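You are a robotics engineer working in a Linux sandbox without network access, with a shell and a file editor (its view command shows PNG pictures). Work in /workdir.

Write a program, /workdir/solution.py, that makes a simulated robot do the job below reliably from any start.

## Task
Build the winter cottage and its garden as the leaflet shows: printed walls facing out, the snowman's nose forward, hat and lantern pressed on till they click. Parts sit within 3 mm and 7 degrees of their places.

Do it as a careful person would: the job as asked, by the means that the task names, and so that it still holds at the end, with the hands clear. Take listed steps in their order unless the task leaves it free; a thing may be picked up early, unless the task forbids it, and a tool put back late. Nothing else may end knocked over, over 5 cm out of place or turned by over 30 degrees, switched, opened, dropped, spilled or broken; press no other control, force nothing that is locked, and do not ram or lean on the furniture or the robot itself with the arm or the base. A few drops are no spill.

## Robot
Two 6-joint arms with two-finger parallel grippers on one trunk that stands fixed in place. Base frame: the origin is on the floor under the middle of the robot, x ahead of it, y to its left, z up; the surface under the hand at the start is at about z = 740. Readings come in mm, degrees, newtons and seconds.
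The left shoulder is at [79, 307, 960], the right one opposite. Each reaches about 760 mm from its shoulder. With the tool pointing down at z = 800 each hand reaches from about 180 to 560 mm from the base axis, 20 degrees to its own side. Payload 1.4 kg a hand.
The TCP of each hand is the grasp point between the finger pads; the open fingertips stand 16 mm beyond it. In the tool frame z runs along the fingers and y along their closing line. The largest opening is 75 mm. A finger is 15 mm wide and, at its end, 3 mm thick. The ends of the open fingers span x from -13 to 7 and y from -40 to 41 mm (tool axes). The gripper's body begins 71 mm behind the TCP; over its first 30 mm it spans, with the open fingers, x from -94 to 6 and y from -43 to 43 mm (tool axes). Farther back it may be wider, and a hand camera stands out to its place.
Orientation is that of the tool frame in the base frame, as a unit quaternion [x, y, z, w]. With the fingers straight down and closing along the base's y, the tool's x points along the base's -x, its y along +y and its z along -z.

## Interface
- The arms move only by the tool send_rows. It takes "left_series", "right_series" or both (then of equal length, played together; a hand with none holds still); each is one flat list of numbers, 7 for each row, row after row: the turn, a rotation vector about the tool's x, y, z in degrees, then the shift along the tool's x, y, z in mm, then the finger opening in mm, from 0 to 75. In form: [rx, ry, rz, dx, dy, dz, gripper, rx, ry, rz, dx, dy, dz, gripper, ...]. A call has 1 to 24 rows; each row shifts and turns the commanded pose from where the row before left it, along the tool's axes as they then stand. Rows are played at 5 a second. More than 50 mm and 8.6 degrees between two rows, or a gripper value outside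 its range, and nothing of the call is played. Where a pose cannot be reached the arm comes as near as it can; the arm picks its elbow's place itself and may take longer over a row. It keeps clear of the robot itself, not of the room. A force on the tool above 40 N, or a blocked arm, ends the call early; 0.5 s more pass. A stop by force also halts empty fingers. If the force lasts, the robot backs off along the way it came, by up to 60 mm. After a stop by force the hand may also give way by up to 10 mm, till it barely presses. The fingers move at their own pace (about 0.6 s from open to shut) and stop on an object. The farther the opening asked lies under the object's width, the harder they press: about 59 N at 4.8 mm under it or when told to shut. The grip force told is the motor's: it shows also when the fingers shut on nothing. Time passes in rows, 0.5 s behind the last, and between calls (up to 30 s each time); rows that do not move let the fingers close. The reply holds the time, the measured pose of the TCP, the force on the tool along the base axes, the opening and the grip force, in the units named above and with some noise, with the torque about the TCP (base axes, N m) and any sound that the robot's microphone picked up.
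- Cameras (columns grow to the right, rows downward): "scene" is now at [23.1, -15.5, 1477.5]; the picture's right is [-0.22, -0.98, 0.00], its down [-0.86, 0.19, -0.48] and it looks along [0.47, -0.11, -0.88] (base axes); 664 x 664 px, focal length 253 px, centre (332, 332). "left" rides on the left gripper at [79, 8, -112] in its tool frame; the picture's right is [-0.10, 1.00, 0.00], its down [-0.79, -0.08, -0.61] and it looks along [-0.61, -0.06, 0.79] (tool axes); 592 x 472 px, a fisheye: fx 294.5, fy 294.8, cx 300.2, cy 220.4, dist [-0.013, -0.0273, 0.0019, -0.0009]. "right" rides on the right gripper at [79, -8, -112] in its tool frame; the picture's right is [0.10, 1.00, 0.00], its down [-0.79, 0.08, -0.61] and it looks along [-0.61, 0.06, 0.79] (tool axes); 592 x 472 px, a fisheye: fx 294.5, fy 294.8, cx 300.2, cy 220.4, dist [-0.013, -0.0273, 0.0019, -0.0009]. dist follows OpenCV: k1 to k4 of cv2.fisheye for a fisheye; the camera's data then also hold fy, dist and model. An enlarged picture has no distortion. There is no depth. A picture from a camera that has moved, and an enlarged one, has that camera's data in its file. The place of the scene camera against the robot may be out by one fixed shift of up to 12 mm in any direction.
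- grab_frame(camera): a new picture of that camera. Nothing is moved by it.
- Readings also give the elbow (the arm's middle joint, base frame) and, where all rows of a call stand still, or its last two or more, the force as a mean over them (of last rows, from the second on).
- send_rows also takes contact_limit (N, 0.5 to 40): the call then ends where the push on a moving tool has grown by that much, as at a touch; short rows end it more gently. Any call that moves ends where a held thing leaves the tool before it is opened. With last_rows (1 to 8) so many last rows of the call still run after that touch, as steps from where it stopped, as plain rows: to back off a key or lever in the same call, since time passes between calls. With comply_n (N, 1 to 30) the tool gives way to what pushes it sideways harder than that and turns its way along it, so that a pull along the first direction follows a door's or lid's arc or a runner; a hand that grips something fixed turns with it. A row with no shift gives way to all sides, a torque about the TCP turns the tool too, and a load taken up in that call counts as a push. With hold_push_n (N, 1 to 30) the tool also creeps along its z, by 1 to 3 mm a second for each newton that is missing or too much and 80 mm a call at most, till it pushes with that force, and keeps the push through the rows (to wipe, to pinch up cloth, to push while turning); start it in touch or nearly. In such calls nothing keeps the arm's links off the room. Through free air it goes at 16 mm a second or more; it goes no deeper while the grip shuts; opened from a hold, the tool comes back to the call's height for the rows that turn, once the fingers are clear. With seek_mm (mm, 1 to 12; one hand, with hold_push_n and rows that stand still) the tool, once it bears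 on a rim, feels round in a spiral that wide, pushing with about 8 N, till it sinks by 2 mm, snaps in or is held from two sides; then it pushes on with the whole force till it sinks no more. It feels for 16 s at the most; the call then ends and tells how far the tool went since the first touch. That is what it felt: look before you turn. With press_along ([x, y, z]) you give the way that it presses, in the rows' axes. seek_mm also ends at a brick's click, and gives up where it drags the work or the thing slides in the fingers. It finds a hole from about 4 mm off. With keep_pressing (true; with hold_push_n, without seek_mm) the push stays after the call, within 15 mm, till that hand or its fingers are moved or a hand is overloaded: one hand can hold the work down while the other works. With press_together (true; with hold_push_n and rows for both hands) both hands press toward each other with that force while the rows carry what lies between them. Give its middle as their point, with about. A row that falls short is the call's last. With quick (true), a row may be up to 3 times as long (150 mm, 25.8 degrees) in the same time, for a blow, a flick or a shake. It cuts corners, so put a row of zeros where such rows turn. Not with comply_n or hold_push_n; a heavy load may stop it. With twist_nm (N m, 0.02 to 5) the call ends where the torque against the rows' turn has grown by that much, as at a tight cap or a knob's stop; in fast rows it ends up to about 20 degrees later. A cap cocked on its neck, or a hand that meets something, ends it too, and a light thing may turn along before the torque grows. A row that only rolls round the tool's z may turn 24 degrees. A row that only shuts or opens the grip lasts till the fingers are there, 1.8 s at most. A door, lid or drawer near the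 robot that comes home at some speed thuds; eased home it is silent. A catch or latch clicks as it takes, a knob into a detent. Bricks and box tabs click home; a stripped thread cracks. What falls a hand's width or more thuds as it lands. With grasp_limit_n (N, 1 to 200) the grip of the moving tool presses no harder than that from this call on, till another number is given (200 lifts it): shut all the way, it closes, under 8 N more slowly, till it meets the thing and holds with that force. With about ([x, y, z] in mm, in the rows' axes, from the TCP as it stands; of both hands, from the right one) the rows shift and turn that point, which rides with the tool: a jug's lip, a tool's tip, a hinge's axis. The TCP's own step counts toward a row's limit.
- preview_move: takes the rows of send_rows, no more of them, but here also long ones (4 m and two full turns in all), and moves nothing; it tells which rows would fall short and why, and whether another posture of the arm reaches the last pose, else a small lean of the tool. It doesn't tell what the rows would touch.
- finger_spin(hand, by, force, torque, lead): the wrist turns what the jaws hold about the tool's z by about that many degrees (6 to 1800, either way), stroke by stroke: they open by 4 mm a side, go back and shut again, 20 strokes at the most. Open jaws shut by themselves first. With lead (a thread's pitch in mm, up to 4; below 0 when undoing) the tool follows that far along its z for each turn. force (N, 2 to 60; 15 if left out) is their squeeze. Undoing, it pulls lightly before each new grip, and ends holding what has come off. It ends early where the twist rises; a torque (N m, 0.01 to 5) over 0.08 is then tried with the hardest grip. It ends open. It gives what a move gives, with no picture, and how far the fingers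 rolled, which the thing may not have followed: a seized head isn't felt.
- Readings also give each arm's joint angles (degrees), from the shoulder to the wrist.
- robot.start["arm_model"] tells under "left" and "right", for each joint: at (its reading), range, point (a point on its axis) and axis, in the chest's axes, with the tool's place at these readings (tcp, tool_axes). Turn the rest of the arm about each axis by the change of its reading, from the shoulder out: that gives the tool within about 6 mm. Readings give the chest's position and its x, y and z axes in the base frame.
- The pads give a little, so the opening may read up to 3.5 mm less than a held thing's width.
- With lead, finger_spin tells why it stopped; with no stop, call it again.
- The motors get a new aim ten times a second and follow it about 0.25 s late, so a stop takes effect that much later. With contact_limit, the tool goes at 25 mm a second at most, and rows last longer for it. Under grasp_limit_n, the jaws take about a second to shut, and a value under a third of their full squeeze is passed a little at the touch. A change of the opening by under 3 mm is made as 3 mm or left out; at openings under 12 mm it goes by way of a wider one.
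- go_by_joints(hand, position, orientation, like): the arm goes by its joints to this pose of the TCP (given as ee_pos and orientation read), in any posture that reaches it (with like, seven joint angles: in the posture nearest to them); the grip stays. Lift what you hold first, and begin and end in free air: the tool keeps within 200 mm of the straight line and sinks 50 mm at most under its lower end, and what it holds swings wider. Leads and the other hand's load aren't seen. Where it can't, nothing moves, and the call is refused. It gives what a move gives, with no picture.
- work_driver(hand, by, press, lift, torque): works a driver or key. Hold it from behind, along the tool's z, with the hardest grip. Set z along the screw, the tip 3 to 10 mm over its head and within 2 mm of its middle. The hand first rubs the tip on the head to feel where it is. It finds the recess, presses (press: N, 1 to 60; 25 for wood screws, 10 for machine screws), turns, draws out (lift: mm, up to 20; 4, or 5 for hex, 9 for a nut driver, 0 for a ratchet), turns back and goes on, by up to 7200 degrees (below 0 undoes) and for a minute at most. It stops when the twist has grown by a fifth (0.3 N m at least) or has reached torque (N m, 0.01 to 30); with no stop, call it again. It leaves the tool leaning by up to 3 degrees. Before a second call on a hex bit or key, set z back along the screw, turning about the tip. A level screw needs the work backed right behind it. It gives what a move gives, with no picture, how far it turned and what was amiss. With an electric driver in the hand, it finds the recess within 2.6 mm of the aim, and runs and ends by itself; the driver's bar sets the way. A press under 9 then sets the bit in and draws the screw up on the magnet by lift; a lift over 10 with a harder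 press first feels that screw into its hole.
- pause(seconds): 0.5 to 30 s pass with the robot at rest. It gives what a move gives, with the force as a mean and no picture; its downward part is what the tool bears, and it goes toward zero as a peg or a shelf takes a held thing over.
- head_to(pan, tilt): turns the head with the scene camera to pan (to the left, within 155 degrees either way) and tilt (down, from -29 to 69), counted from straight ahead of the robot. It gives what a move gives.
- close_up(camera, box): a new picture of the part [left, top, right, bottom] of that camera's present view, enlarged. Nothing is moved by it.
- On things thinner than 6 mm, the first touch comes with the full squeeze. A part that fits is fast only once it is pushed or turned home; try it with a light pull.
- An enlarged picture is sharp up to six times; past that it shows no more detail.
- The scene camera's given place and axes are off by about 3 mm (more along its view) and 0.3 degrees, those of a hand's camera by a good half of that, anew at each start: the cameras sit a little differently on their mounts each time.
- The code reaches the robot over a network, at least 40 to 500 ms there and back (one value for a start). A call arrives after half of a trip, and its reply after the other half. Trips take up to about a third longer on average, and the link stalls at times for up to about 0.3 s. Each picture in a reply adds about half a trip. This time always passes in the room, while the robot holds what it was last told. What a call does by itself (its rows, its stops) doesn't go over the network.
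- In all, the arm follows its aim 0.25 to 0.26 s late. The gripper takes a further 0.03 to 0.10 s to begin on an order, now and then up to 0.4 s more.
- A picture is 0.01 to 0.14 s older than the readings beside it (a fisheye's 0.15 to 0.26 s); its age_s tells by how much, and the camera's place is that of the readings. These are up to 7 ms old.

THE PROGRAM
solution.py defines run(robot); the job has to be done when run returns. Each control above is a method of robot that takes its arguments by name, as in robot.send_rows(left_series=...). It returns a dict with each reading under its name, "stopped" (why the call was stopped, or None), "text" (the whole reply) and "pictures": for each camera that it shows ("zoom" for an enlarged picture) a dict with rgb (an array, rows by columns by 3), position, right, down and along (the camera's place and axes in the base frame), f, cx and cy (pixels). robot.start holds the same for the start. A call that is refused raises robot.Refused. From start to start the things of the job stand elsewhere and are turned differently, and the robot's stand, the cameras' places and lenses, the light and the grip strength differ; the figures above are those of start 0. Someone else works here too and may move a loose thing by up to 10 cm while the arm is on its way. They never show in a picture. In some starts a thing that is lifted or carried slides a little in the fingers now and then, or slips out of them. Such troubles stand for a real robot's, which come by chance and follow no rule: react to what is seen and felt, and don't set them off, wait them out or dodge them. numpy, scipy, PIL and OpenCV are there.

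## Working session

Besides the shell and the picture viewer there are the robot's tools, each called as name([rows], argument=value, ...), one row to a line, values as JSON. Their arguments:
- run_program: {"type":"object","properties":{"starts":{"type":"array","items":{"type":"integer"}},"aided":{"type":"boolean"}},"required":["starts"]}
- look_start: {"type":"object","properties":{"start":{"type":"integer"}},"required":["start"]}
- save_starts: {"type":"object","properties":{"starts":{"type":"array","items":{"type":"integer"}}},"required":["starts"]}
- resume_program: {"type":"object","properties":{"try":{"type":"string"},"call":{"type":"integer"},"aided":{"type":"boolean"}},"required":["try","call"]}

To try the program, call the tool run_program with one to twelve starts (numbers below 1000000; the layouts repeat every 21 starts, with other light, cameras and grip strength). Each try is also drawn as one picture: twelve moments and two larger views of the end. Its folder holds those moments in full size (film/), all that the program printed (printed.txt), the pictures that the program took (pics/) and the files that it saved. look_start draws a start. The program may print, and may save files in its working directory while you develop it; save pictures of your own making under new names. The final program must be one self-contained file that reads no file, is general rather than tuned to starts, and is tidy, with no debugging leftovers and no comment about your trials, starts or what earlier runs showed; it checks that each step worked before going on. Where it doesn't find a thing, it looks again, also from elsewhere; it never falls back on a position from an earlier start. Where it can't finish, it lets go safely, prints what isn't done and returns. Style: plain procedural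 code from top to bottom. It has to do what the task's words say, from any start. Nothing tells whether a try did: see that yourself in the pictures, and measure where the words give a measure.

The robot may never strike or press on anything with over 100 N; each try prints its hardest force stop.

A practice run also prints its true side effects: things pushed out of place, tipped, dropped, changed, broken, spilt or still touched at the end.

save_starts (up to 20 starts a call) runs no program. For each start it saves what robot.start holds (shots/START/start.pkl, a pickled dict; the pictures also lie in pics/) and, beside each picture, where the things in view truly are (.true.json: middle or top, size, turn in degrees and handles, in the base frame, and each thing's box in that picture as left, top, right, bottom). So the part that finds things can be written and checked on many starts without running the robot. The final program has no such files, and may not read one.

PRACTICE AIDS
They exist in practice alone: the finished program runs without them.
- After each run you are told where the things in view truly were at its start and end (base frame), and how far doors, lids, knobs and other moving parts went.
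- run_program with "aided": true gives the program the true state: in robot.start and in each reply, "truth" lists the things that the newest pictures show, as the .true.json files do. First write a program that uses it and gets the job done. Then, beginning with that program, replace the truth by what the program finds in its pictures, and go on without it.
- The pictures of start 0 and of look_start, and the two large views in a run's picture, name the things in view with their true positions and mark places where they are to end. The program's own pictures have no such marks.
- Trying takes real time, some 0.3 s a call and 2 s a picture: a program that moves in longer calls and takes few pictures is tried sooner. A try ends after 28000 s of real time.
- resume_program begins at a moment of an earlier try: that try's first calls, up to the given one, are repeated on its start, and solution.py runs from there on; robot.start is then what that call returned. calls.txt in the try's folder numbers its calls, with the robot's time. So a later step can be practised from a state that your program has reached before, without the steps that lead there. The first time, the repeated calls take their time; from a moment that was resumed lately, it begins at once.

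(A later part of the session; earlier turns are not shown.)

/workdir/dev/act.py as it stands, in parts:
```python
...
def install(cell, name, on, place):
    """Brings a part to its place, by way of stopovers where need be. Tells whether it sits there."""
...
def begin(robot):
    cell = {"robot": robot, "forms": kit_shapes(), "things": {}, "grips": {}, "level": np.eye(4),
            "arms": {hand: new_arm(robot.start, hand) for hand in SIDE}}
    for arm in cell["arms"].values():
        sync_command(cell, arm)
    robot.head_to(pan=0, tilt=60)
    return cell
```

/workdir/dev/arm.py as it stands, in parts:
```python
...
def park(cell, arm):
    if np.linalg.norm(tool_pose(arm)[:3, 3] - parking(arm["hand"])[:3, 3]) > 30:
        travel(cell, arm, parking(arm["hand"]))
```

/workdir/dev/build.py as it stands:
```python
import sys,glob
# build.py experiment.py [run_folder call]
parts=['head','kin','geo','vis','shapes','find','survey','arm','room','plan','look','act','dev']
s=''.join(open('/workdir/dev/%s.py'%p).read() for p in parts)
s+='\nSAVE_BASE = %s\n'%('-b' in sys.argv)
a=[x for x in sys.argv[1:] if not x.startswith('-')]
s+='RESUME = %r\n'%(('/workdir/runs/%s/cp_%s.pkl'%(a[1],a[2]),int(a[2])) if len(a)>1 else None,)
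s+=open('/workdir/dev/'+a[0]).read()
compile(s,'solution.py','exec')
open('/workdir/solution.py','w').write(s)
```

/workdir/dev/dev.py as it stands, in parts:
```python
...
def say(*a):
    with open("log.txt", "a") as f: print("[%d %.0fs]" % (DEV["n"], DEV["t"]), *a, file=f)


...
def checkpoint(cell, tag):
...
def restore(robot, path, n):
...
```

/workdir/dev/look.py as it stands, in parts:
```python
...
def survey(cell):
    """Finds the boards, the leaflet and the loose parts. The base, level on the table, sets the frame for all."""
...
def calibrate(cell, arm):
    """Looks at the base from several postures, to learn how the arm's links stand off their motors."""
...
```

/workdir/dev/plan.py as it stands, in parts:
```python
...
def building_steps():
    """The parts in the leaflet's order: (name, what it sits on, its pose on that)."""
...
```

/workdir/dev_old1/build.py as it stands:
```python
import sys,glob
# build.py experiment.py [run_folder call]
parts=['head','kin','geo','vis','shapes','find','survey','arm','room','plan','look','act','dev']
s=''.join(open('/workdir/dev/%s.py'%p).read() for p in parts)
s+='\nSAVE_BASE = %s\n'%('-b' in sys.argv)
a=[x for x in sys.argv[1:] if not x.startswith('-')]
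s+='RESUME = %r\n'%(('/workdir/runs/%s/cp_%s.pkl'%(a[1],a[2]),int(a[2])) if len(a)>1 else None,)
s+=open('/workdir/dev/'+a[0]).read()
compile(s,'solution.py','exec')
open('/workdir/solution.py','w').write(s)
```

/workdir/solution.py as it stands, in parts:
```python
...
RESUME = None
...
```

```bash
cd /workdir/dev; cat > e15.py <<'EOF'

def experiment(robot):
    if RESUME:
        cell = restore(robot, *RESUME)
    else:
        cell = begin(robot)
        survey(cell)
        for arm in cell["arms"].values():
            calibrate(cell, arm)
            park(cell, arm)
    for name, on, place in building_steps():
        if cell["things"][name]["done"]: continue
        if on != "base" and not cell["things"][on]["done"]: continue
        checkpoint(cell, name)
        ok = install(cell, name, on, place)
        cell["things"][name]["done"] = ok
        say("RESULT", name, ok)
    for arm in cell["arms"].values():
        park(cell, arm)
    checkpoint(cell, "end")
EOF
python3 build.py e15.py; cat vis.py find.py survey.py
```

```text
# ---------------------------------------------------------------- pictures

def make_view(picture):
    """A picture with its camera: T holds the camera's right, down, along and place."""
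    axes = np.array([picture["right"], picture["down"], picture["along"]], float).T
    rgb = np.asarray(picture["rgb"], np.float32)
    return {"T": pose(Rotation.from_matrix(axes).as_matrix(), picture["position"]), "rgb": rgb, "f": picture["f"],
            "fy": picture.get("fy", picture["f"]), "cx": picture["cx"], "cy": picture["cy"],
            "dist": picture["dist"] if picture.get("model") == "fisheye" else None}


def project(view, points):
    x, y, z = np.moveaxis(apply(inv(view["T"]), points), -1, 0)
    if view["dist"] is None:
        scale = 1 / np.maximum(z, 1.0)
    else:
        r = np.maximum(np.hypot(x, y), 1e-9)
        t = np.minimum(np.arctan2(r, z), 1.5)
        k = view["dist"]
        scale = t * (1 + t * t * (k[0] + t * t * (k[1] + t * t * (k[2] + t * t * k[3])))) / r
    return np.stack([view["cx"] + view["f"] * x * scale, view["cy"] + view["fy"] * y * scale], -1) - PIXEL_CENTRE


def in_picture(view, uv, margin=3):
    height, width = view["rgb"].shape[:2]
    ok = (uv[..., 0] > margin) & (uv[..., 0] < width - 1 - margin) & (uv[..., 1] > margin)
    ok &= uv[..., 1] < height - 1 - margin
    if view["dist"] is not None:
        ok &= np.hypot(uv[..., 0] - view["cx"], uv[..., 1] - view["cy"]) < 285
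    return ok


def sample(image, uv):
    uv = np.asarray(uv, np.float32)
    return cv2.remap(image, uv[..., 0], uv[..., 1], cv2.INTER_LINEAR, borderMode=cv2.BORDER_REPLICATE)


def shifted(T, pivot, twist):
    """The pose T, shifted by twist[:3] and turned by twist[3:] about the pivot."""
    R = rot(twist[3:])
    return pose(R, pivot + twist[:3] - R @ pivot) @ T


def spread(shift, degrees, R=np.eye(3)):
    """Covariance of a pose that is unsure by these mm and degrees along the axes R."""
    cov = np.zeros((6, 6))
    cov[:3, :3] = R @ np.diag(np.broadcast_to(shift, 3) ** 2.0) @ R.T
    cov[3:, 3:] = R @ np.diag(np.radians(np.broadcast_to(degrees, 3)) ** 2) @ R.T
    return cov


def picture_edges(view, marks, pivot):
    """Where the edge points fall in the picture, their normals, and how they move with a twist about the pivot."""
    uv = project(view, marks[:, :3])
    flow = np.stack([project(view, marks[:, :3] + 0.1 * e) - uv for e in np.eye(3)], 2) * 10
    tangent = np.einsum("nij,nj->ni", flow, marks[:, 3:6])
    length = np.linalg.norm(tangent, axis=1)
    scale = np.linalg.norm(flow, axis=(1, 2)) / np.sqrt(2)
    normal = np.stack([-tangent[:, 1], tangent[:, 0]], 1) / np.maximum(length, 1e-9)[:, None]
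    side = np.sign(np.einsum("ni,nij,nj->n", normal, flow, marks[:, 6:]))
    normal[side < 0] *= -1
    motion = np.concatenate([flow, np.cross((marks[:, :3] - pivot)[:, None, :], flow)], 2)
    ok = in_picture(view, uv) & (length > 0.25 * scale)
    return {"uv": uv[ok], "normal": normal[ok], "signed": side[ok] != 0, "motion": motion[ok], "scale": scale[ok]}


def edge_maps(rgb, shrink):
    """Edge strength (0 to 1) across 8 directions, then of a rise in brightness along 16."""
    tone = np.log(cv2.GaussianBlur(rgb, (0, 0), 0.7) + 30)
    tone = cv2.resize(tone, None, fx=1 / shrink, fy=1 / shrink, interpolation=cv2.INTER_AREA)
    tone = cv2.transform(tone, 2.2 * np.eye(3) - 0.4)
    gx, gy = (cv2.Sobel(tone, cv2.CV_32F, *d, scale=0.25) for d in ((1, 0), (0, 1)))
    xx, xy, yy, lx, ly = (cv2.transform(a, np.full((1, 3), 1 / 3)) for a in (gx * gx, gx * gy, gy * gy, gx, gy))
    maps = []
    for k in range(24):
        c, s = float(np.cos(k * np.pi / 8)), float(np.sin(k * np.pi / 8))
        along = np.sqrt(np.abs(s * s * xx - 2 * c * s * xy + c * c * yy))
        if k < 8:
            e = np.maximum(np.sqrt(np.abs(c * c * xx + 2 * c * s * xy + s * s * yy)) - along, 0)
        else:
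            e = np.maximum(-c * lx - s * ly - along, 0)
        maps.append(cv2.GaussianBlur(e * e / (e * e + (0.1 if k < 8 else 0.25) ** 2), (0, 0), 0.8))
    return np.array(maps)


def coarse_search(views, edges, cov):
    """The twist within the covariance that lays most edge points on edges of the pictures."""
    rng = np.random.default_rng(0)
    sizes, axes = np.linalg.eigh(cov)
    root = axes * np.sqrt(sizes.clip(0))
    parts = []
    for view, e in zip(views, edges):
        if len(e["uv"]) < 5:
            continue
        keep = rng.permutation(len(e["uv"]))[:220]
        k = np.round(np.arctan2(e["normal"][keep, 1], e["normal"][keep, 0]) * 8 / np.pi).astype(int)
        motion = (e["motion"][keep] @ root).astype(np.float32)
        reach = np.sqrt((motion ** 2).sum((1, 2)).mean())
        low = np.maximum(e["uv"].min(0) - 3 * reach - 16, 0).astype(int)
        high = (e["uv"].max(0) + 3 * reach + 16).astype(int)
        parts.append((view["rgb"][low[1]:high[1], low[0]:high[0]], (e["uv"][keep] - low).astype(np.float32), motion,
                      np.where(e["signed"][keep], 8 + k % 16, k % 8), reach, {}))
    if not parts:
        return np.zeros(6)
    width, best = 1.0, np.zeros((1, 6))
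    for count in (2500, 900, 600, 500, 400):
        tries = best[rng.integers(len(best), size=count)] + width * rng.standard_normal((count, 6))
        tries[:len(best)] = best
        score = -0.006 * (tries ** 2).sum(1)
        for rgb, uv, motion, channel, reach, maps in parts:
            least = np.log2(max(rgb.shape) / 450)
            shrink = int(2 ** np.clip(np.round(max(least, np.log2(reach * width / 3.5 + 1e-6))), 0, 3))
            if shrink not in maps:
                maps[shrink] = edge_maps(rgb, shrink)
            at = (uv[:, :, None] + motion @ tries.T.astype(np.float32) + 0.5) / shrink
            u = np.clip(at[:, 0].astype(int), 0, maps[shrink].shape[2] - 1)
            v = np.clip(at[:, 1].astype(int), 0, maps[shrink].shape[1] - 1)
            score += maps[shrink][channel[:, None], v, u].sum(0) / sum(len(p[1]) for p in parts)
        best = tries[np.argsort(-score)[:max(4, count // 80)]]
        width *= 0.42
    return root @ best[0]


def nearest_edges(view, e, reach):
    """For each edge point, the distance along its normal to the best edge within reach, and that edge's strength."""
    steps = np.arange(-np.ceil(reach) - 1.5, np.ceil(reach) + 1.6, 0.5)
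    along = e["normal"][:, ::-1] * [1, -1]
    line = e["uv"][:, None] + steps[None, :, None] * e["normal"][:, None]
    profile = sum(sample(view["rgb"], line + t * along[:, None]) for t in (-1, 0, 1)) / 3
    profile = gaussian_filter1d(profile, 1.2, axis=1, mode="nearest")
    rise = (profile[:, 2:] - profile[:, :-2]) / (profile.mean(1, keepdims=True) + 30)
    strength = np.where(e["signed"][:, None], np.maximum(rise.mean(2), 0), np.sqrt(rise.mean(2) ** 2 + 5 * rise.var(2)))
    steps = steps[1:-1]
    peak = (strength[:, 1:-1] >= strength[:, :-2]) & (strength[:, 1:-1] > strength[:, 2:])
    worth = peak * strength[:, 1:-1] / (strength[:, 1:-1] + 0.06) * np.exp(-0.5 * (steps[1:-1] / (0.8 * reach)) ** 2)
    k = worth.argmax(1) + 1
    a, b, c = (strength[np.arange(len(k)), k + d] for d in (-1, 0, 1))
    offset = steps[k] + 0.25 * (a - c) / np.minimum(a - 2 * b + c, -1e-9)
    return np.clip(offset, -reach - 1, reach + 1), np.where(worth.max(1) > 0, b, 0)


def fit(views, find_marks, T, pivot, cov, search=True):
    """Fits edges to pictures, starting at pose T with the covariance cov about the pivot.

    find_marks(view, T) gives the visible edge points. Returns the pose, its covariance and the share of points on edges.
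    """
    pivot = np.asarray(pivot, float)
    twist = np.zeros(6)
    if search:
        edges = [picture_edges(view, find_marks(view, T), pivot) for view in views]
        twist = coarse_search(views, edges, cov)
    prior = np.linalg.inv(cov + 1e-12 * np.eye(6))
    for reach in (4, 3, 2.5, 2, 2):
        now = shifted(T, pivot, twist)
        rows, offsets, weights, units = [np.zeros((0, 6))], [[]], [[]], [[]]
        for view in views:
            e = picture_edges(view, find_marks(view, now), pivot + twist[:3])
            if len(e["uv"]) < 5:
                continue
            unit = max(1.0, 0.22 * np.median(e["scale"]))
            offset, strength = nearest_edges(view, e, reach * unit)
            rows.append(np.einsum("ni,nij->nj", e["normal"], e["motion"]) / unit)
            offsets.append(offset / unit)
            weights.append(strength ** 2 / (strength ** 2 + np.where(e["signed"], 0.05, 0.02) ** 2))
            units.append(np.full(len(offset), min(1.0, 150 / len(offset))))
        rows, offsets, weights, units = np.vstack(rows), np.hstack(offsets), np.hstack(weights), np.hstack(units)
        step = np.zeros(6)
        for _ in range(4):
            left = offsets - rows @ step
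            w = units * weights / (1 + (left / (0.25 * reach)) ** 2) ** 2
            info = rows.T @ (w[:, None] * rows) + prior
            step = np.linalg.solve(info, rows.T @ (w * offsets) - prior @ twist)
        twist = twist + step
    share = float(np.mean(weights * (np.abs(offsets - rows @ step) < 1.0))) if len(rows) else 0.0
    return {"T": shifted(T, pivot, twist), "cov": np.linalg.inv(info), "share": share, "count": len(rows),
            "twist": twist, "surprise": float(np.sqrt(twist @ prior @ twist))}


def mosaic(views):
    """Joins enlarged pictures, taken from one place, into one view."""
    f = max(view["f"] for view in views)
    spans = np.array([(np.array([[0, 0], view["rgb"].shape[1::-1]]) - (view["cx"], view["cy"])) * f / view["f"]
                      for view in views])
    low = np.floor(spans[:, 0].min(0))
    size = tuple(int(n) for n in spans[:, 1].max(0) - low)
    rgb = np.zeros(size[::-1] + (3,), np.float32)
    for view, span in zip(views, spans):
        k = f / view["f"]
        shift = span[0] - low + (k - 1) * PIXEL_CENTRE
        cv2.warpAffine(view["rgb"], np.array([[k, 0, shift[0]], [0, k, shift[1]]]), size, rgb, cv2.INTER_LINEAR,
                       cv2.BORDER_TRANSPARENT)
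    return {"T": views[0]["T"], "rgb": rgb, "f": f, "fy": f, "cx": -low[0], "cy": -low[1], "dist": None}


# ---------------------------------------------------------------- finding things by their colours

COLOURS = {  # log of red and of blue over green, and of brightness, against the table's wood; then their spreads
    "black": (-0.12, 0.23, -1.15, 0.09, 0.13, 0.6), "blue": (-0.4, 0.39, -0.45, 0.12, 0.11, 0.45),
    "gold": (0.04, -0.35, -0.29, 0.06, 0.11, 0.35), "green": (-0.38, -0.03, -0.72, 0.11, 0.11, 0.45),
    "hole": (-0.06, 0.12, -0.8, 0.12, 0.16, 0.5), "orange": (0.35, -0.45, -0.2, 0.2, 0.2, 0.45),
    "purple": (0.35, 0.71, -0.53, 0.12, 0.15, 0.45),
    "red": (0.75, 0.2, -0.8, 0.22, 0.2, 0.6), "snow": (-0.18, 0.29, 0.62, 0.06, 0.07, 0.18),
    "teal": (-0.64, 0.24, -0.47, 0.14, 0.1, 0.45), "white": (-0.12, 0.2, 0.15, 0.08, 0.09, 0.55),
    "wood": (0, 0, -0.1, 0.06, 0.07, 0.4), "yellow": (0.07, -0.62, -0.2, 0.09, 0.2, 0.55)}
AREA = (150, 780, -580, 440)


def grid(x0, x1, y0, y1, step, z=0.0):
    x, y = np.meshgrid(np.arange(x0, x1 + 0.01, step), np.arange(y0, y1 + 0.01, step), indexing="ij")
    return np.stack([x, y, np.full(x.shape, float(z))], -1)


def wood_colour(view):
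    uv = project(view, grid(220, 700, -480, 260, 5, TABLE))
    rgb = sample(view["rgb"], uv)[in_picture(view, uv)]
    wood = (rgb[:, 0] > 1.25 * rgb[:, 2]) & (rgb[:, 1] > 1.1 * rgb[:, 2]) & (rgb[:, 0] > rgb[:, 1]) & (rgb[:, 1] > 40)
    return np.median(rgb[wood], 0) if wood.sum() > 10 else np.array([148.0, 120, 88])


def likeness(view, points, materials):
    """How much the picture looks like the material at each point (0 to 1); points has two leading axes."""
    if "wood" not in view:
        view["wood"] = wood_colour(view)
    uv = project(view, points)
    tone = np.log((sample(view["rgb"], uv) + 10) / (view["wood"] + 10))
    hue = np.stack([tone[..., 0] - tone[..., 1], tone[..., 2] - tone[..., 1], tone.mean(-1)], -1)
    colour = np.array([COLOURS[m] for m in materials])
    return in_picture(view, uv) / (1 + (((hue - colour[:, :3]) / colour[:, 3:]) ** 2).sum(-1) ** 2 / 16)


def colour_match(view, form, T, screens=(), shifts=np.zeros((1, 3))):
    """For each shift of the pose: how far the shape shows its colours, and how far they end at its outline."""
    rng = np.random.default_rng(0)
    eye = view["T"][:3, 3]
    local = apply(inv(T), eye)
    way = local - form["skin"][:, :3]
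    way /= np.linalg.norm(way, axis=1, keepdims=True)
    facing = (way * form["skin"][:, 3:]).sum(1)
    picked = np.nonzero((form["materials"] != "") & (facing > rng.uniform(0.1, 0.9, len(facing))))[0]
    picked = np.hstack([rng.permutation(picked[form["materials"][picked] == material])[:200]
                        for material in np.unique(form["materials"])])
    picked = picked[~hidden(form["solids"], local, form["skin"][picked, :3], -0.4)]
    inner, way, materials = form["skin"][picked, :3], way[picked], form["materials"][picked]
    aside = np.cross(way, rng.standard_normal(way.shape))
    rim = 2.5 + 0.06 * form["radius"]
    outer = inner + 2 * rim * aside / np.linalg.norm(aside, axis=1, keepdims=True)
    beside = ~hidden(form["solids"], local, outer - 300 * way, 0.5 * rim)
    inner, outer = apply(T, inner), apply(T, outer)
    seen = ~covered(screens, eye, inner) & in_picture(view, project(view, inner))
    if seen.sum() < max(6, 0.3 * len(seen)):
        return np.zeros(len(shifts))
    beside = rng.permutation(np.nonzero(beside & seen & ~covered(screens, eye, outer))[0])[:70]
    score, total = 0, 0
    for material in np.unique(materials[seen]):
        own = np.nonzero(seen & (materials == material))[0]
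        weight = len(own) ** 0.3
        score = score + weight * likeness(view, inner[own[:60]] + shifts[:, None], [material]).mean(1)
        total += weight
    spill = likeness(view, outer[beside] + shifts[:, None], materials[beside]).mean(1) if len(beside) else 0.3
    return score / total * (1 - spill) * (0.6 + 0.4 * seen.mean())


def colour_spots(view, material, size, height, screens, count):
    """The places where a blob of this material and size shows best. height(points) is its level, or 0 to skip."""
    step = max(2.0, size / 5)
    points = grid(*AREA, step)
    points[..., 2] = height(points)
    image = np.where(points[..., 2] > 0, likeness(view, points, [material]), 0).astype(np.float32)
    image = cv2.GaussianBlur(image, (0, 0), 0.3 * size / step) - 0.6 * cv2.GaussianBlur(image, (0, 0), size / step)
    peak = (image >= cv2.dilate(image, np.ones((2 * int(0.5 * size / step) + 1,) * 2))) & (image > 0.04)
    spots = points[peak][np.argsort(-image[peak])[:300]]
    return spots[~covered(screens, view["T"][:3, 3], spots)][:count]


def match_near(view, form, poses, reach, screens):
    """The best of these poses, each shifted by up to reach mm: (score, pose)."""
    shifts = grid(-reach, reach, -reach, reach, reach / 3).reshape(-1, 3)
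    found = []
    for T in poses:
        scores = colour_match(view, form, T, screens, shifts)
        found.append((scores.max(), pose(None, shifts[scores.argmax()]) @ T))
    return max(found, key=lambda entry: entry[0])


def onto_spot(view, form, material, T, spot):
    """The pose T, shifted level till its patches of this material lie in the line of sight to the spot."""
    rows = form["skin"][form["materials"] == material]
    ray = spot - view["T"][:3, 3]
    weights = np.maximum(-rows[:, 3:] @ T[:3, :3].T @ ray, 1e-3)
    middle = apply(T, np.average(rows[:, :3], 0, weights))
    return pose(None, spot + ray * (middle[2] - spot[2]) / ray[2] - middle) @ T


def fit_shape(views, form, T, cov, screens=(), search=True):
    return fit(views, lambda view, now: visible_marks(form, now, view["T"][:3, 3], screens), T,
               apply(T, form["centre"]), cov, search)


def heading(T):
    return np.degrees(np.arctan2(T[1, 0], T[0, 0]))


def find_board(view, form, material, size, anchor, z, yaws):
    """Finds a board, with what stands in it, by a blob of a material that lies at the anchor."""
    found = [(0.0, None)]
    for spot in colour_spots(view, material, size, lambda _: z + anchor[2], (), 5):
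        poses = [pose(turn("z", yaw), spot) @ pose(None, -np.array(anchor, float)) for yaw in yaws]
        score, T = match_near(view, form, poses, 0.5 * size, ())
        found.append(match_near(view, form, [T @ pose(turn("z", a)) for a in (-6, -3, 0, 3, 6)], 0.15 * size, ()))
    return max(found, key=lambda entry: entry[0])


# ---------------------------------------------------------------- what stands where

BOARDS = {"base": 18, "rack": 16, "holder": 12}
HOLDER_DEPTH = 7
RESTS = {  # the telling colour, the size of its blob, and the ways a part may rest: its turn about x and about y
    "tea light": ("white", 36, [(0, 0), (0, 90), (0, 135)]),
    "roof": ("purple", 90, [(0, 0), (90, 0), (0, 135)]),
    "green tree": ("green", 34, [(0, 0), (0, 99)]), "teal tree": ("teal", 30, [(0, 0), (0, 99)]),
    "gold tree": ("gold", 24, [(0, 0), (0, 102)]),
    "snowman body": ("red", 14, [(0, 0), (0, 77)]), "lamp post": ("black", 18, [(0, 0), (0, 92)]),
    "lantern": ("yellow", 14, [(0, 83), (0, 0)]),
    "snowman head": ("white", 22, [(0, 0), (0, 180), (0, 90), (-90, 0)]),
    "hat": ("black", 18, [(0, 0), (0, 180), (0, 106)]),
    "gate post": ("red", 20, [(0, 90), (0, 0)]), "fence": ("white", 40, [(90, 0), (-90, 0)]),
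    "side wall": ("blue", 55, [(-90, 0)]), "door gable": ("blue", 70, [(-90, 0)]),
    "window gable": ("blue", 70, [(-90, 0)])}
BALLS = ("snowman head", "snowman body")
ROUND = ("tea light", "green tree", "teal tree", "gold tree", "snowman body", "lamp post", "lantern", "hat")


def add_thing(cell, name, kind, T, on=None):
    cell["things"][name] = {"kind": kind, "form": cell["forms"][kind], "T": T, "on": on, "done": False,
                            "failed takes": [], "failed puts": []}


def standing(cell, but=()):
    """The things whose place is known and that no hand holds."""
    return {name: thing for name, thing in cell["things"].items()
            if name not in but and thing["T"] is not None and thing["on"] not in SIDE}


def screens_of(cell, but=(), margin=1.0):
    return [(thing["form"], thing["T"], -0.2 if name in BOARDS else margin)
            for name, thing in standing(cell, but).items()]


def ground(cell, points):
    """The height of the table or board under each point."""
    z = np.full(np.shape(points)[:-1], TABLE)
    for name, thing in standing(cell).items():
        if name in BOARDS:
            local = np.abs(apply(inv(thing["T"]), points)[..., :2])
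            z = np.where((local < thing["form"]["corners"].max(0)[:2]).all(-1), thing["T"][2, 3], z)
    return z


def at_rest(form, R, z):
    return pose(R, (0, 0, z - (form["corners"] @ R[2]).min()))


def on_table(cell, view, spot, size, screens):
    """Whether a spot lies on the base or amid this table's wood, rather than on the leaflet or at a neighbour's."""
    if ground(cell, spot) > TABLE:
        return True
    around = ring(min(0.6 * size + 12, 50), spot[2], 36, spot[:2])
    around = around[~covered(screens, view["T"][:3, 3], around) & in_picture(view, project(view, around))]
    return size > 50 or len(around) > 8 and np.mean(likeness(view, around[None], ["wood"]) > 0.3) > 0.5


def find_part(cell, view, name, screens=()):
    """Looks for a part all over a view: (score, pose, what it stands in)."""
    thing = cell["things"][name]
    form, (material, size, rests) = thing["form"], RESTS[thing["kind"]]
    screens = list(screens) + screens_of(cell, [name], 2.0)
    turns = [turn("x", a) @ turn("y", b) for a, b in rests]
    patch = form["skin"][form["materials"] == material, :3].mean(0)
    level = apply(at_rest(form, turns[0], 0), patch)[2]
    snow = TABLE + BOARDS["base"] if material == "white" else np.inf
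    spots = colour_spots(view, material, size, lambda p: (ground(cell, p) + level) * (ground(cell, p) < snow), screens, 30)
    reach = max(size, form["radius"])
    found = []
    for spot in [spot for spot in spots if on_table(cell, view, spot, size, screens)][:4]:
        for R in turns:
            yaws = [0] if thing["kind"] in ROUND and abs(R[2, 2]) > 0.99 else range(0, 360, 20)
            start = at_rest(form, R, spot[2] - level)
            poses = [onto_spot(view, form, material, pose(turn("z", yaw)) @ start, spot) for yaw in yaws]
            score, T = match_near(view, form, poses, 0.25 * reach, screens)
            poses = [shifted(T, apply(T, form["centre"]), np.radians([0, 0, 0, 0, 0, a])) for a in (0, -7, 7)]
            score, T = match_near(view, form, poses[:len(yaws)], 0.08 * reach, screens)
            T[2, 3] += ground(cell, apply(T, form["centre"])) + level - spot[2]
            found.append((score, T, None, 1.0 if R is turns[0] else 0.75))
    if thing["kind"] in HOLES:
        for x, y in HOLDER_HOLES:
            T = cell["things"]["holder"]["T"] @ pose(None, (x, y, -HOLDER_DEPTH))
            found.append(match_near(view, form, [T], 1.5, screens) + ("holder", 1.2))
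    judged = [(0.0, None, None)]
    for score, T, on, habit in sorted(found, key=lambda entry: -entry[0] * entry[3])[:5]:
        if score > max(0.15, judged[0][0]):
            tilt = 0.2 if abs(T[2, 2]) > 0.99 else 2
            edges = fit_shape([view], form, T, spread((1.5, 1.5, 0.3), (tilt, tilt, 6)), screens)
            score = colour_match(view, form, edges["T"], screens)[0] * (0.2 + edges["share"]) * habit
            judged = sorted(judged + [(score, edges["T"], on)], key=lambda entry: -entry[0])
    return judged[0]


def find_base(cell, view):
    form = cell["forms"]["base"]
    score, T = find_board(view, form, "snow", 150, (0, 0, 0), TABLE + BOARDS["base"], range(0, 360, 10))
    if T is None:
        return None
    fits = [fit_shape([view], form, T @ pose(turn("z", a)), spread(8, (0.3, 0.3, 3))) for a in (0, 180)]
    best = fit_shape([view], form, max(fits, key=lambda f: f["share"])["T"], spread(8, (0.3, 0.3, 1)), search=False)
    return best["T"] if best["share"] > 0.5 else None


def find_rack(cell, view):
    """Finds the rack, and tells the walls in it apart by their prints."""
    forms = cell["forms"]
    kinds = ["side wall", "side wall", "door gable", "window gable"] + ["fence"] * 4
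    slots = [pose(None, (x, y, 0)) for x, y in RACK_SLOTS]
    filled = joined([(forms["rack"], np.eye(4))] + [(forms[kind], T) for kind, T in zip(kinds, slots)])
    score, T = find_board(view, filled, "blue", 100, (-52, 10, 35), TABLE + BOARDS["rack"], range(-140, -39, 10))
    if T is None:
        return
    T = fit_shape([view], filled, T, spread((5, 5, 0.3), (0.2, 0.2, 2)))["T"]
    add_thing(cell, "rack", "rack", T)
    for i, slot in enumerate(slots):
        if i < 4:
            screens = screens_of(cell)
            kinds[i] = max(WALLS, key=lambda kind: colour_match(view, forms[kind], T @ slot, screens)[0]
                           + 0.25 * (kind == kinds[i]))
        number = " %d" % kinds[:i + 1].count(kinds[i]) if kinds[i] in ("side wall", "fence") else ""
        add_thing(cell, kinds[i] + number, kinds[i], T @ slot, "rack")


WALLS = ("side wall", "door gable", "window gable")


def find_holder(cell, view):
    forms = cell["forms"]
    holes = [pose(None, (x, y, -HOLDER_DEPTH)) for x, y in HOLDER_POSTS]
    filled = joined([(forms["holder"], np.eye(4))] + [(forms["gate post"], T) for T in holes])
    anchor = HOLDER_POSTS[0] + (18,)
    score, T = find_board(view, filled, "red", 20, anchor, TABLE + BOARDS["holder"], range(-170, -9, 8))
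    if T is not None:
        T = fit_shape([view], filled, T, spread((2, 2, 0.3), (0.2, 0.2, 2.5)))["T"]
        add_thing(cell, "holder", "holder", T)
        for i, hole in enumerate(holes):
            add_thing(cell, "gate post %d" % (i + 1), "gate post", T @ hole, "holder")


def find_leaflet(cell, view):
    form, screens = cell["forms"]["leaflet"], screens_of(cell)
    back = apply(cell["things"]["base"]["T"], cell["forms"]["base"]["corners"])[:, 0].max()
    fits = [fit_shape([view], form, pose(turn("z", -93), (back + x, y, TABLE)), spread((25, 30, 0.5), (0.5, 0.5, 6)), screens)
            for x in (50, 120) for y in (-160, -90, -20, 50)]
    T = max(fits, key=lambda found: found["share"])["T"]
    add_thing(cell, "leaflet", "leaflet", fit_shape([view], form, T, spread((8, 8, 0.5), (0.5, 0.5, 2)), screens)["T"])
```

run_program(starts=[0,1,2,3,13,16], aided=true)

```text
start 0: the program ran to its end; ended at 448 s after 213 calls; force stops 1, the hardest at 40 N; side effects: cot roof on the floor; picture: runs/022_start0/film.png
truly, at the start (base frame, mm): snowy garden base middle [529.0, -127.0, 749.0], turned -89.0 degrees; door gable middle [563.0, 191.0, 800.0], turned -91.0 degrees; window gable middle [603.0, 190.0, 800.0], turned -91.0 degrees; side wall middle [483.0, 193.0, 780.0], turned -91.0 degrees; side wall middle [523.0, 192.0, 780.0], turned -91.0 degrees; picket fence middle [481.0, 89.0, 767.0], turned -91.0 degrees; picket fence middle [521.0, 88.0, 767.0], turned -91.0 degrees; picket fence middle [561.0, 87.0, 767.0], turned -91.0 degrees; picket fence middle [601.0, 86.0, 767.0], turned -91.0 degrees; cottage roof middle [365.0, 117.0, 778.0], turned 95.0 degrees; battery tea light middle [320.0, -8.0, 758.0], turned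 -101.0 degrees; green paper tree middle [394.0, -213.0, 788.0], turned -12.0 degrees; teal paper tree middle [349.0, -382.0, 779.0], turned 179.0 degrees; gold paper tree middle [389.0, -319.0, 770.0], turned 101.0 degrees; snowman body middle [571.0, -509.0, 772.0], turned -165.0 degrees; snowman head middle [369.0, -146.0, 749.0], turned 153.0 degrees
truly, at the end (base frame, mm): snowy garden base middle [529.0, -127.0, 749.0], turned -89.0 degrees; door gable middle [530.0, -127.0, 802.0], turned -90.0 degrees; window gable middle [508.0, 187.0, 800.0], turned -73.0 degrees; side wall middle [431.0, 163.0, 780.0], turned -73.0 degrees; side wall middle [469.0, 175.0, 780.0], turned -73.0 degrees; picket fence middle [462.0, 65.0, 767.0], turned -73.0 degrees; picket fence middle [500.0, 77.0, 767.0], turned -73.0 degrees; picket fence middle [538.0, 88.0, 767.0], turned -72.0 degrees; picket fence middle [577.0, 99.0, 767.0], turned -72.0 degrees; cottage roof middle [339.0, 121.0, 26.0], turned 88.0 degrees; battery tea light middle [564.0, -127.0, 772.0], turned -120.0 degrees; green paper tree middle [394.0, -213.0, 788.0], turned -12.0 degrees; teal paper tree middle [349.0, -382.0, 779.0], turned 179.0 degrees; gold paper tree middle [389.0, -319.0, 770.0], turned 101.0 degrees; snowman body middle [571.0, -509.0, 772.0], turned -165.0 degrees; snowman head middle [369.0, -146.0, 749.0], turned 153.0 degrees

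start 1: the program ran to its end; ended at 573 s after 264 calls; force stops 0; side effects: cot roof on the floor; picture: runs/022_start1/film.png
truly, at the start (base frame, mm): snowy garden base middle [503.0, -128.0, 749.0], turned -87.0 degrees; door gable middle [568.0, 189.0, 800.0], turned -89.0 degrees; window gable middle [608.0, 189.0, 800.0], turned -89.0 degrees; side wall middle [488.0, 188.0, 780.0], turned -89.0 degrees; side wall middle [528.0, 188.0, 780.0], turned -89.0 degrees; picket fence middle [489.0, 84.0, 767.0], turned -89.0 degrees; picket fence middle [529.0, 84.0, 767.0], turned -89.0 degrees; picket fence middle [569.0, 85.0, 767.0], turned -89.0 degrees; picket fence middle [609.0, 85.0, 767.0], turned -89.0 degrees; cottage roof middle [381.0, 185.0, 778.0], turned 125.0 degrees; battery tea light middle [346.0, 5.0, 758.0], turned -36.0 degrees; green paper tree middle [655.0, -512.0, 788.0], turned -41.0 degrees; teal paper tree middle [663.0, -372.0, 779.0], turned 60.0 degrees; gold paper tree middle [444.0, -515.0, 770.0], turned 63.0 degrees; snowman body middle [655.0, -264.0, 772.0], turned 173.0 degrees; snowman head middle [367.0, -106.0, 749.0], turned -27.0 degrees
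truly, at the end (base frame, mm): snowy garden base middle [486.0, -128.0, 749.0], turned -88.0 degrees; door gable middle [486.0, -128.0, 802.0], turned -88.0 degrees; window gable middle [505.0, 187.0, 800.0], turned -70.0 degrees; side wall middle [429.0, 160.0, 780.0], turned -69.0 degrees; side wall middle [467.0, 174.0, 780.0], turned -70.0 degrees; picket fence middle [465.0, 63.0, 767.0], turned -70.0 degrees; picket fence middle [503.0, 77.0, 767.0], turned -70.0 degrees; picket fence middle [540.0, 91.0, 767.0], turned -70.0 degrees; picket fence middle [578.0, 104.0, 767.0], turned -70.0 degrees; cottage roof middle [497.0, -44.0, 26.0], turned 7.0 degrees; battery tea light middle [522.0, -127.0, 772.0], turned -64.0 degrees; green paper tree middle [655.0, -512.0, 788.0], turned -41.0 degrees; teal paper tree middle [663.0, -372.0, 779.0], turned 60.0 degrees; gold paper tree middle [444.0, -515.0, 770.0], turned 63.0 degrees; snowman body middle [655.0, -264.0, 772.0], turned 173.0 degrees; snowman head middle [367.0, -106.0, 749.0], turned -27.0 degrees
solution.py:1248: RuntimeWarning: overflow encountered in matmul
  for (nx, ny, nz), offset in zip(normals, piece["offsets"] - normals @ thing["T"][:3, 3] - 0.3):
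solution.py:1530: RuntimeWarning: overflow encountered in matmul
  thing["T"] = change @ thing["T"]
solution.py:48: RuntimeWarning: invalid value encountered in matmul
  return pose(T[:3, :3].T, -T[:3, :3].T @ T[:3, 3])
solution.py:1527: RuntimeWarning: invalid value encountered in matmul
  change = T @ inv(cell["things"][name]["T"])
solution.py:1241: RuntimeWarning: invalid value encountered in cast
  low = np.clip(corners.min(0), 0, MAP_SIZE).astype(int)
solution.py:1242: RuntimeWarning: invalid value encountered in cast
  high = np.clip(corners.max(0) + 2, 0, MAP_SIZE).astype(int)

start 2: the program ran to its end; ended at 908 s after 430 calls; force stops 0; side effects: none; picture: runs/022_start2/film.png
truly, at the start (base frame, mm): snowy garden base middle [436.0, -49.0, 749.0], turned -95.0 degrees; door gable middle [456.0, 260.0, 800.0], turned -87.0 degrees; window gable middle [495.0, 262.0, 800.0], turned -87.0 degrees; side wall middle [376.0, 255.0, 780.0], turned -87.0 degrees; side wall middle [416.0, 258.0, 780.0], turned -87.0 degrees; picket fence middle [382.0, 151.0, 767.0], turned -87.0 degrees; picket fence middle [422.0, 154.0, 767.0], turned -87.0 degrees; picket fence middle [462.0, 156.0, 767.0], turned -87.0 degrees; picket fence middle [502.0, 159.0, 767.0], turned -87.0 degrees; cottage roof middle [259.0, 193.0, 778.0], turned -86.0 degrees; battery tea light middle [248.0, 28.0, 758.0], turned -26.0 degrees; green paper tree middle [291.0, -320.0, 788.0], turned -99.0 degrees; teal paper tree middle [304.0, -235.0, 779.0], turned -44.0 degrees; snowman body middle [309.0, -401.0, 772.0], turned -17.0 degrees; snowman head middle [280.0, -138.0, 749.0], turned 177.0 degrees; lamp post middle [508.0, -304.0, 780.0], turned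 -142.0 degrees
truly, at the end (base frame, mm): snowy garden base middle [436.0, -49.0, 749.0], turned -95.0 degrees; door gable middle [433.0, -49.0, 802.0], turned -95.0 degrees; window gable middle [400.0, 5.0, 759.0], turned 1.0 degrees; side wall middle [374.0, 253.0, 780.0], turned -86.0 degrees; side wall middle [414.0, 257.0, 780.0], turned -86.0 degrees; picket fence middle [381.0, 151.0, 767.0], turned -86.0 degrees; picket fence middle [421.0, 154.0, 767.0], turned -86.0 degrees; picket fence middle [461.0, 157.0, 767.0], turned -86.0 degrees; picket fence middle [500.0, 159.0, 767.0], turned -86.0 degrees; cottage roof middle [277.0, 58.0, 778.0], turned 180.0 degrees; battery tea light middle [470.0, -53.0, 772.0], turned -51.0 degrees; green paper tree middle [291.0, -320.0, 788.0], turned -99.0 degrees; teal paper tree middle [304.0, -235.0, 779.0], turned -44.0 degrees; gold paper tree middle [655.0, -399.0, 770.0], turned -4.0 degrees; snowman body middle [309.0, -401.0, 772.0], turned -17.0 degrees; snowman head middle [280.0, -138.0, 749.0], turned 177.0 degrees

start 3: the program ran to its end; ended at 2852 s after 1274 calls; force stops 3, the hardest at 40 N; side effects: cot roof broken; picture: runs/022_start3/film.png
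truly, at the start (base frame, mm): snowy garden base middle [396.0, -67.0, 749.0], turned -97.0 degrees; door gable middle [463.0, 265.0, 800.0], turned -85.0 degrees; window gable middle [502.0, 268.0, 800.0], turned -85.0 degrees; side wall middle [383.0, 258.0, 780.0], turned -85.0 degrees; side wall middle [423.0, 261.0, 780.0], turned -85.0 degrees; picket fence middle [392.0, 154.0, 767.0], turned -85.0 degrees; picket fence middle [432.0, 158.0, 767.0], turned -85.0 degrees; picket fence middle [472.0, 161.0, 767.0], turned -85.0 degrees; picket fence middle [512.0, 165.0, 767.0], turned -85.0 degrees; cottage roof middle [251.0, 168.0, 778.0], turned -99.0 degrees; battery tea light middle [223.0, -159.0, 758.0], turned -81.0 degrees; green paper tree middle [654.0, -246.0, 788.0], turned -159.0 degrees; teal paper tree middle [597.0, -476.0, 779.0], turned 110.0 degrees; gold paper tree middle [388.0, -434.0, 770.0], turned 168.0 degrees; snowman body middle [582.0, -237.0, 772.0], turned 9.0 degrees; snowman head middle [238.0, 1.0, 749.0], turned -95.0 degrees
truly, at the end (base frame, mm): snowy garden base middle [363.0, -30.0, 749.0], turned -111.0 degrees; door gable middle [432.0, 342.0, 800.0], turned -85.0 degrees; window gable middle [472.0, 346.0, 800.0], turned -85.0 degrees; side wall middle [372.0, 353.0, 785.0], turned -71.0 degrees; side wall middle [394.0, 339.0, 780.0], turned -85.0 degrees; picket fence middle [361.0, 234.0, 767.0], turned -85.0 degrees; picket fence middle [401.0, 236.0, 767.0], turned -85.0 degrees; picket fence middle [441.0, 238.0, 767.0], turned -85.0 degrees; picket fence middle [480.0, 241.0, 767.0], turned -85.0 degrees; cottage roof middle [219.0, -104.0, 768.0], turned 76.0 degrees; battery tea light middle [226.0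, -201.0, 758.0], turned -86.0 degrees; green paper tree middle [179.0, 42.0, 750.0], turned -5.0 degrees; teal paper tree middle [183.0, -189.0, 749.0], turned 22.0 degrees; gold paper tree middle [197.0, -12.0, 749.0], turned 60.0 degrees; snowman body middle [582.0, -237.0, 772.0], turned 9.0 degrees; snowman head middle [237.0, 1.0, 749.0], turned -95.0 degrees

start 13: the program ran to its end; ended at 502 s after 230 calls; force stops 0; side effects: none; picture: runs/022_start13/film.png
truly, at the start (base frame, mm): snowy garden base middle [470.0, -60.0, 749.0], turned -90.0 degrees; door gable middle [518.0, 258.0, 800.0], turned -90.0 degrees; window gable middle [558.0, 258.0, 800.0], turned -90.0 degrees; side wall middle [438.0, 258.0, 780.0], turned -90.0 degrees; side wall middle [478.0, 258.0, 780.0], turned -90.0 degrees; picket fence middle [438.0, 154.0, 767.0], turned -90.0 degrees; picket fence middle [478.0, 154.0, 767.0], turned -90.0 degrees; picket fence middle [518.0, 154.0, 767.0], turned -90.0 degrees; picket fence middle [558.0, 154.0, 767.0], turned -90.0 degrees; cottage roof middle [301.0, 184.0, 778.0], turned -18.0 degrees; battery tea light middle [330.0, 13.0, 758.0], turned -85.0 degrees; green paper tree middle [594.0, -191.0, 788.0], turned 3.0 degrees; teal paper tree middle [693.0, -326.0, 779.0], turned 136.0 degrees; gold paper tree middle [320.0, -208.0, 770.0], turned 3.0 degrees; snowman body middle [712.0, -447.0, 772.0], turned -165.0 degrees; snowman head middle [358.0, -353.0, 749.0], turned 156.0 degrees
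truly, at the end (base frame, mm): snowy garden base middle [470.0, -60.0, 749.0], turned -90.0 degrees; door gable middle [470.0, -60.0, 802.0], turned -90.0 degrees; window gable middle [539.0, -60.0, 802.0], turned 90.0 degrees; side wall middle [340.0, 31.0, 741.0], turned -103.0 degrees; side wall middle [478.0, 257.0, 780.0], turned -89.0 degrees; picket fence middle [439.0, 154.0, 767.0], turned -89.0 degrees; picket fence middle [479.0, 154.0, 767.0], turned -90.0 degrees; picket fence middle [519.0, 154.0, 767.0], turned -89.0 degrees; picket fence middle [559.0, 154.0, 767.0], turned -89.0 degrees; cottage roof middle [235.0, 191.0, 778.0], turned -120.0 degrees; battery tea light middle [504.0, -61.0, 772.0], turned -105.0 degrees; green paper tree middle [594.0, -191.0, 788.0], turned 3.0 degrees; teal paper tree middle [693.0, -326.0, 779.0], turned 136.0 degrees; gold paper tree middle [320.0, -208.0, 770.0], turned 3.0 degrees; snowman body middle [712.0, -447.0, 772.0], turned -165.0 degrees; snowman head middle [358.0, -353.0, 749.0], turned 156.0 degrees
solution.py:1372: RuntimeWarning: overflow encountered in exp
  costs[k] += 1 + 5 * np.exp(((poses[..., :3, :3] * tool[:3, :3]).sum((2, 3)) - 3) / 0.3)

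start 16: the program ran to its end; ended at 816 s after 373 calls; force stops 0; side effects: cot roof on the floor; picture: runs/022_start16/film.png
truly, at the start (base frame, mm): snowy garden base middle [438.0, 4.0, 749.0], turned -91.0 degrees; door gable middle [522.0, 303.0, 800.0], turned -91.0 degrees; window gable middle [562.0, 302.0, 800.0], turned -91.0 degrees; side wall middle [442.0, 305.0, 780.0], turned -91.0 degrees; side wall middle [482.0, 304.0, 780.0], turned -91.0 degrees; picket fence middle [440.0, 201.0, 767.0], turned -91.0 degrees; picket fence middle [480.0, 200.0, 767.0], turned -91.0 degrees; picket fence middle [520.0, 199.0, 767.0], turned -91.0 degrees; picket fence middle [560.0, 198.0, 767.0], turned -91.0 degrees; cottage roof middle [323.0, 234.0, 778.0], turned -118.0 degrees; battery tea light middle [285.0, -152.0, 758.0], turned -152.0 degrees; green paper tree middle [271.0, -224.0, 788.0], turned -51.0 degrees; teal paper tree middle [550.0, -265.0, 784.0], turned -90.0 degrees; gold paper tree middle [665.0, -260.0, 770.0], turned -63.0 degrees; snowman body middle [331.0, -225.0, 772.0], turned -135.0 degrees; snowman head middle [343.0, -317.0, 749.0], turned 57.0 degrees
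truly, at the end (base frame, mm): snowy garden base middle [438.0, 4.0, 749.0], turned -91.0 degrees; door gable middle [439.0, 4.0, 802.0], turned -91.0 degrees; window gable middle [508.0, 2.0, 802.0], turned 89.0 degrees; side wall middle [289.0, 74.0, 741.0], turned -92.0 degrees; side wall middle [480.0, 304.0, 780.0], turned -91.0 degrees; picket fence middle [438.0, 200.0, 767.0], turned -91.0 degrees; picket fence middle [478.0, 200.0, 767.0], turned -91.0 degrees; picket fence middle [518.0, 199.0, 767.0], turned -91.0 degrees; picket fence middle [558.0, 198.0, 767.0], turned -91.0 degrees; cottage roof middle [313.0, -36.0, 26.0], turned 25.0 degrees; battery tea light middle [473.0, 2.0, 772.0], turned -153.0 degrees; green paper tree middle [271.0, -224.0, 788.0], turned -51.0 degrees; teal paper tree middle [550.0, -265.0, 784.0], turned -90.0 degrees; gold paper tree middle [665.0, -260.0, 770.0], turned -63.0 degrees; snowman body middle [331.0, -225.0, 772.0], turned -135.0 degrees; snowman head middle [343.0, -317.0, 749.0], turned 57.0 degrees
```

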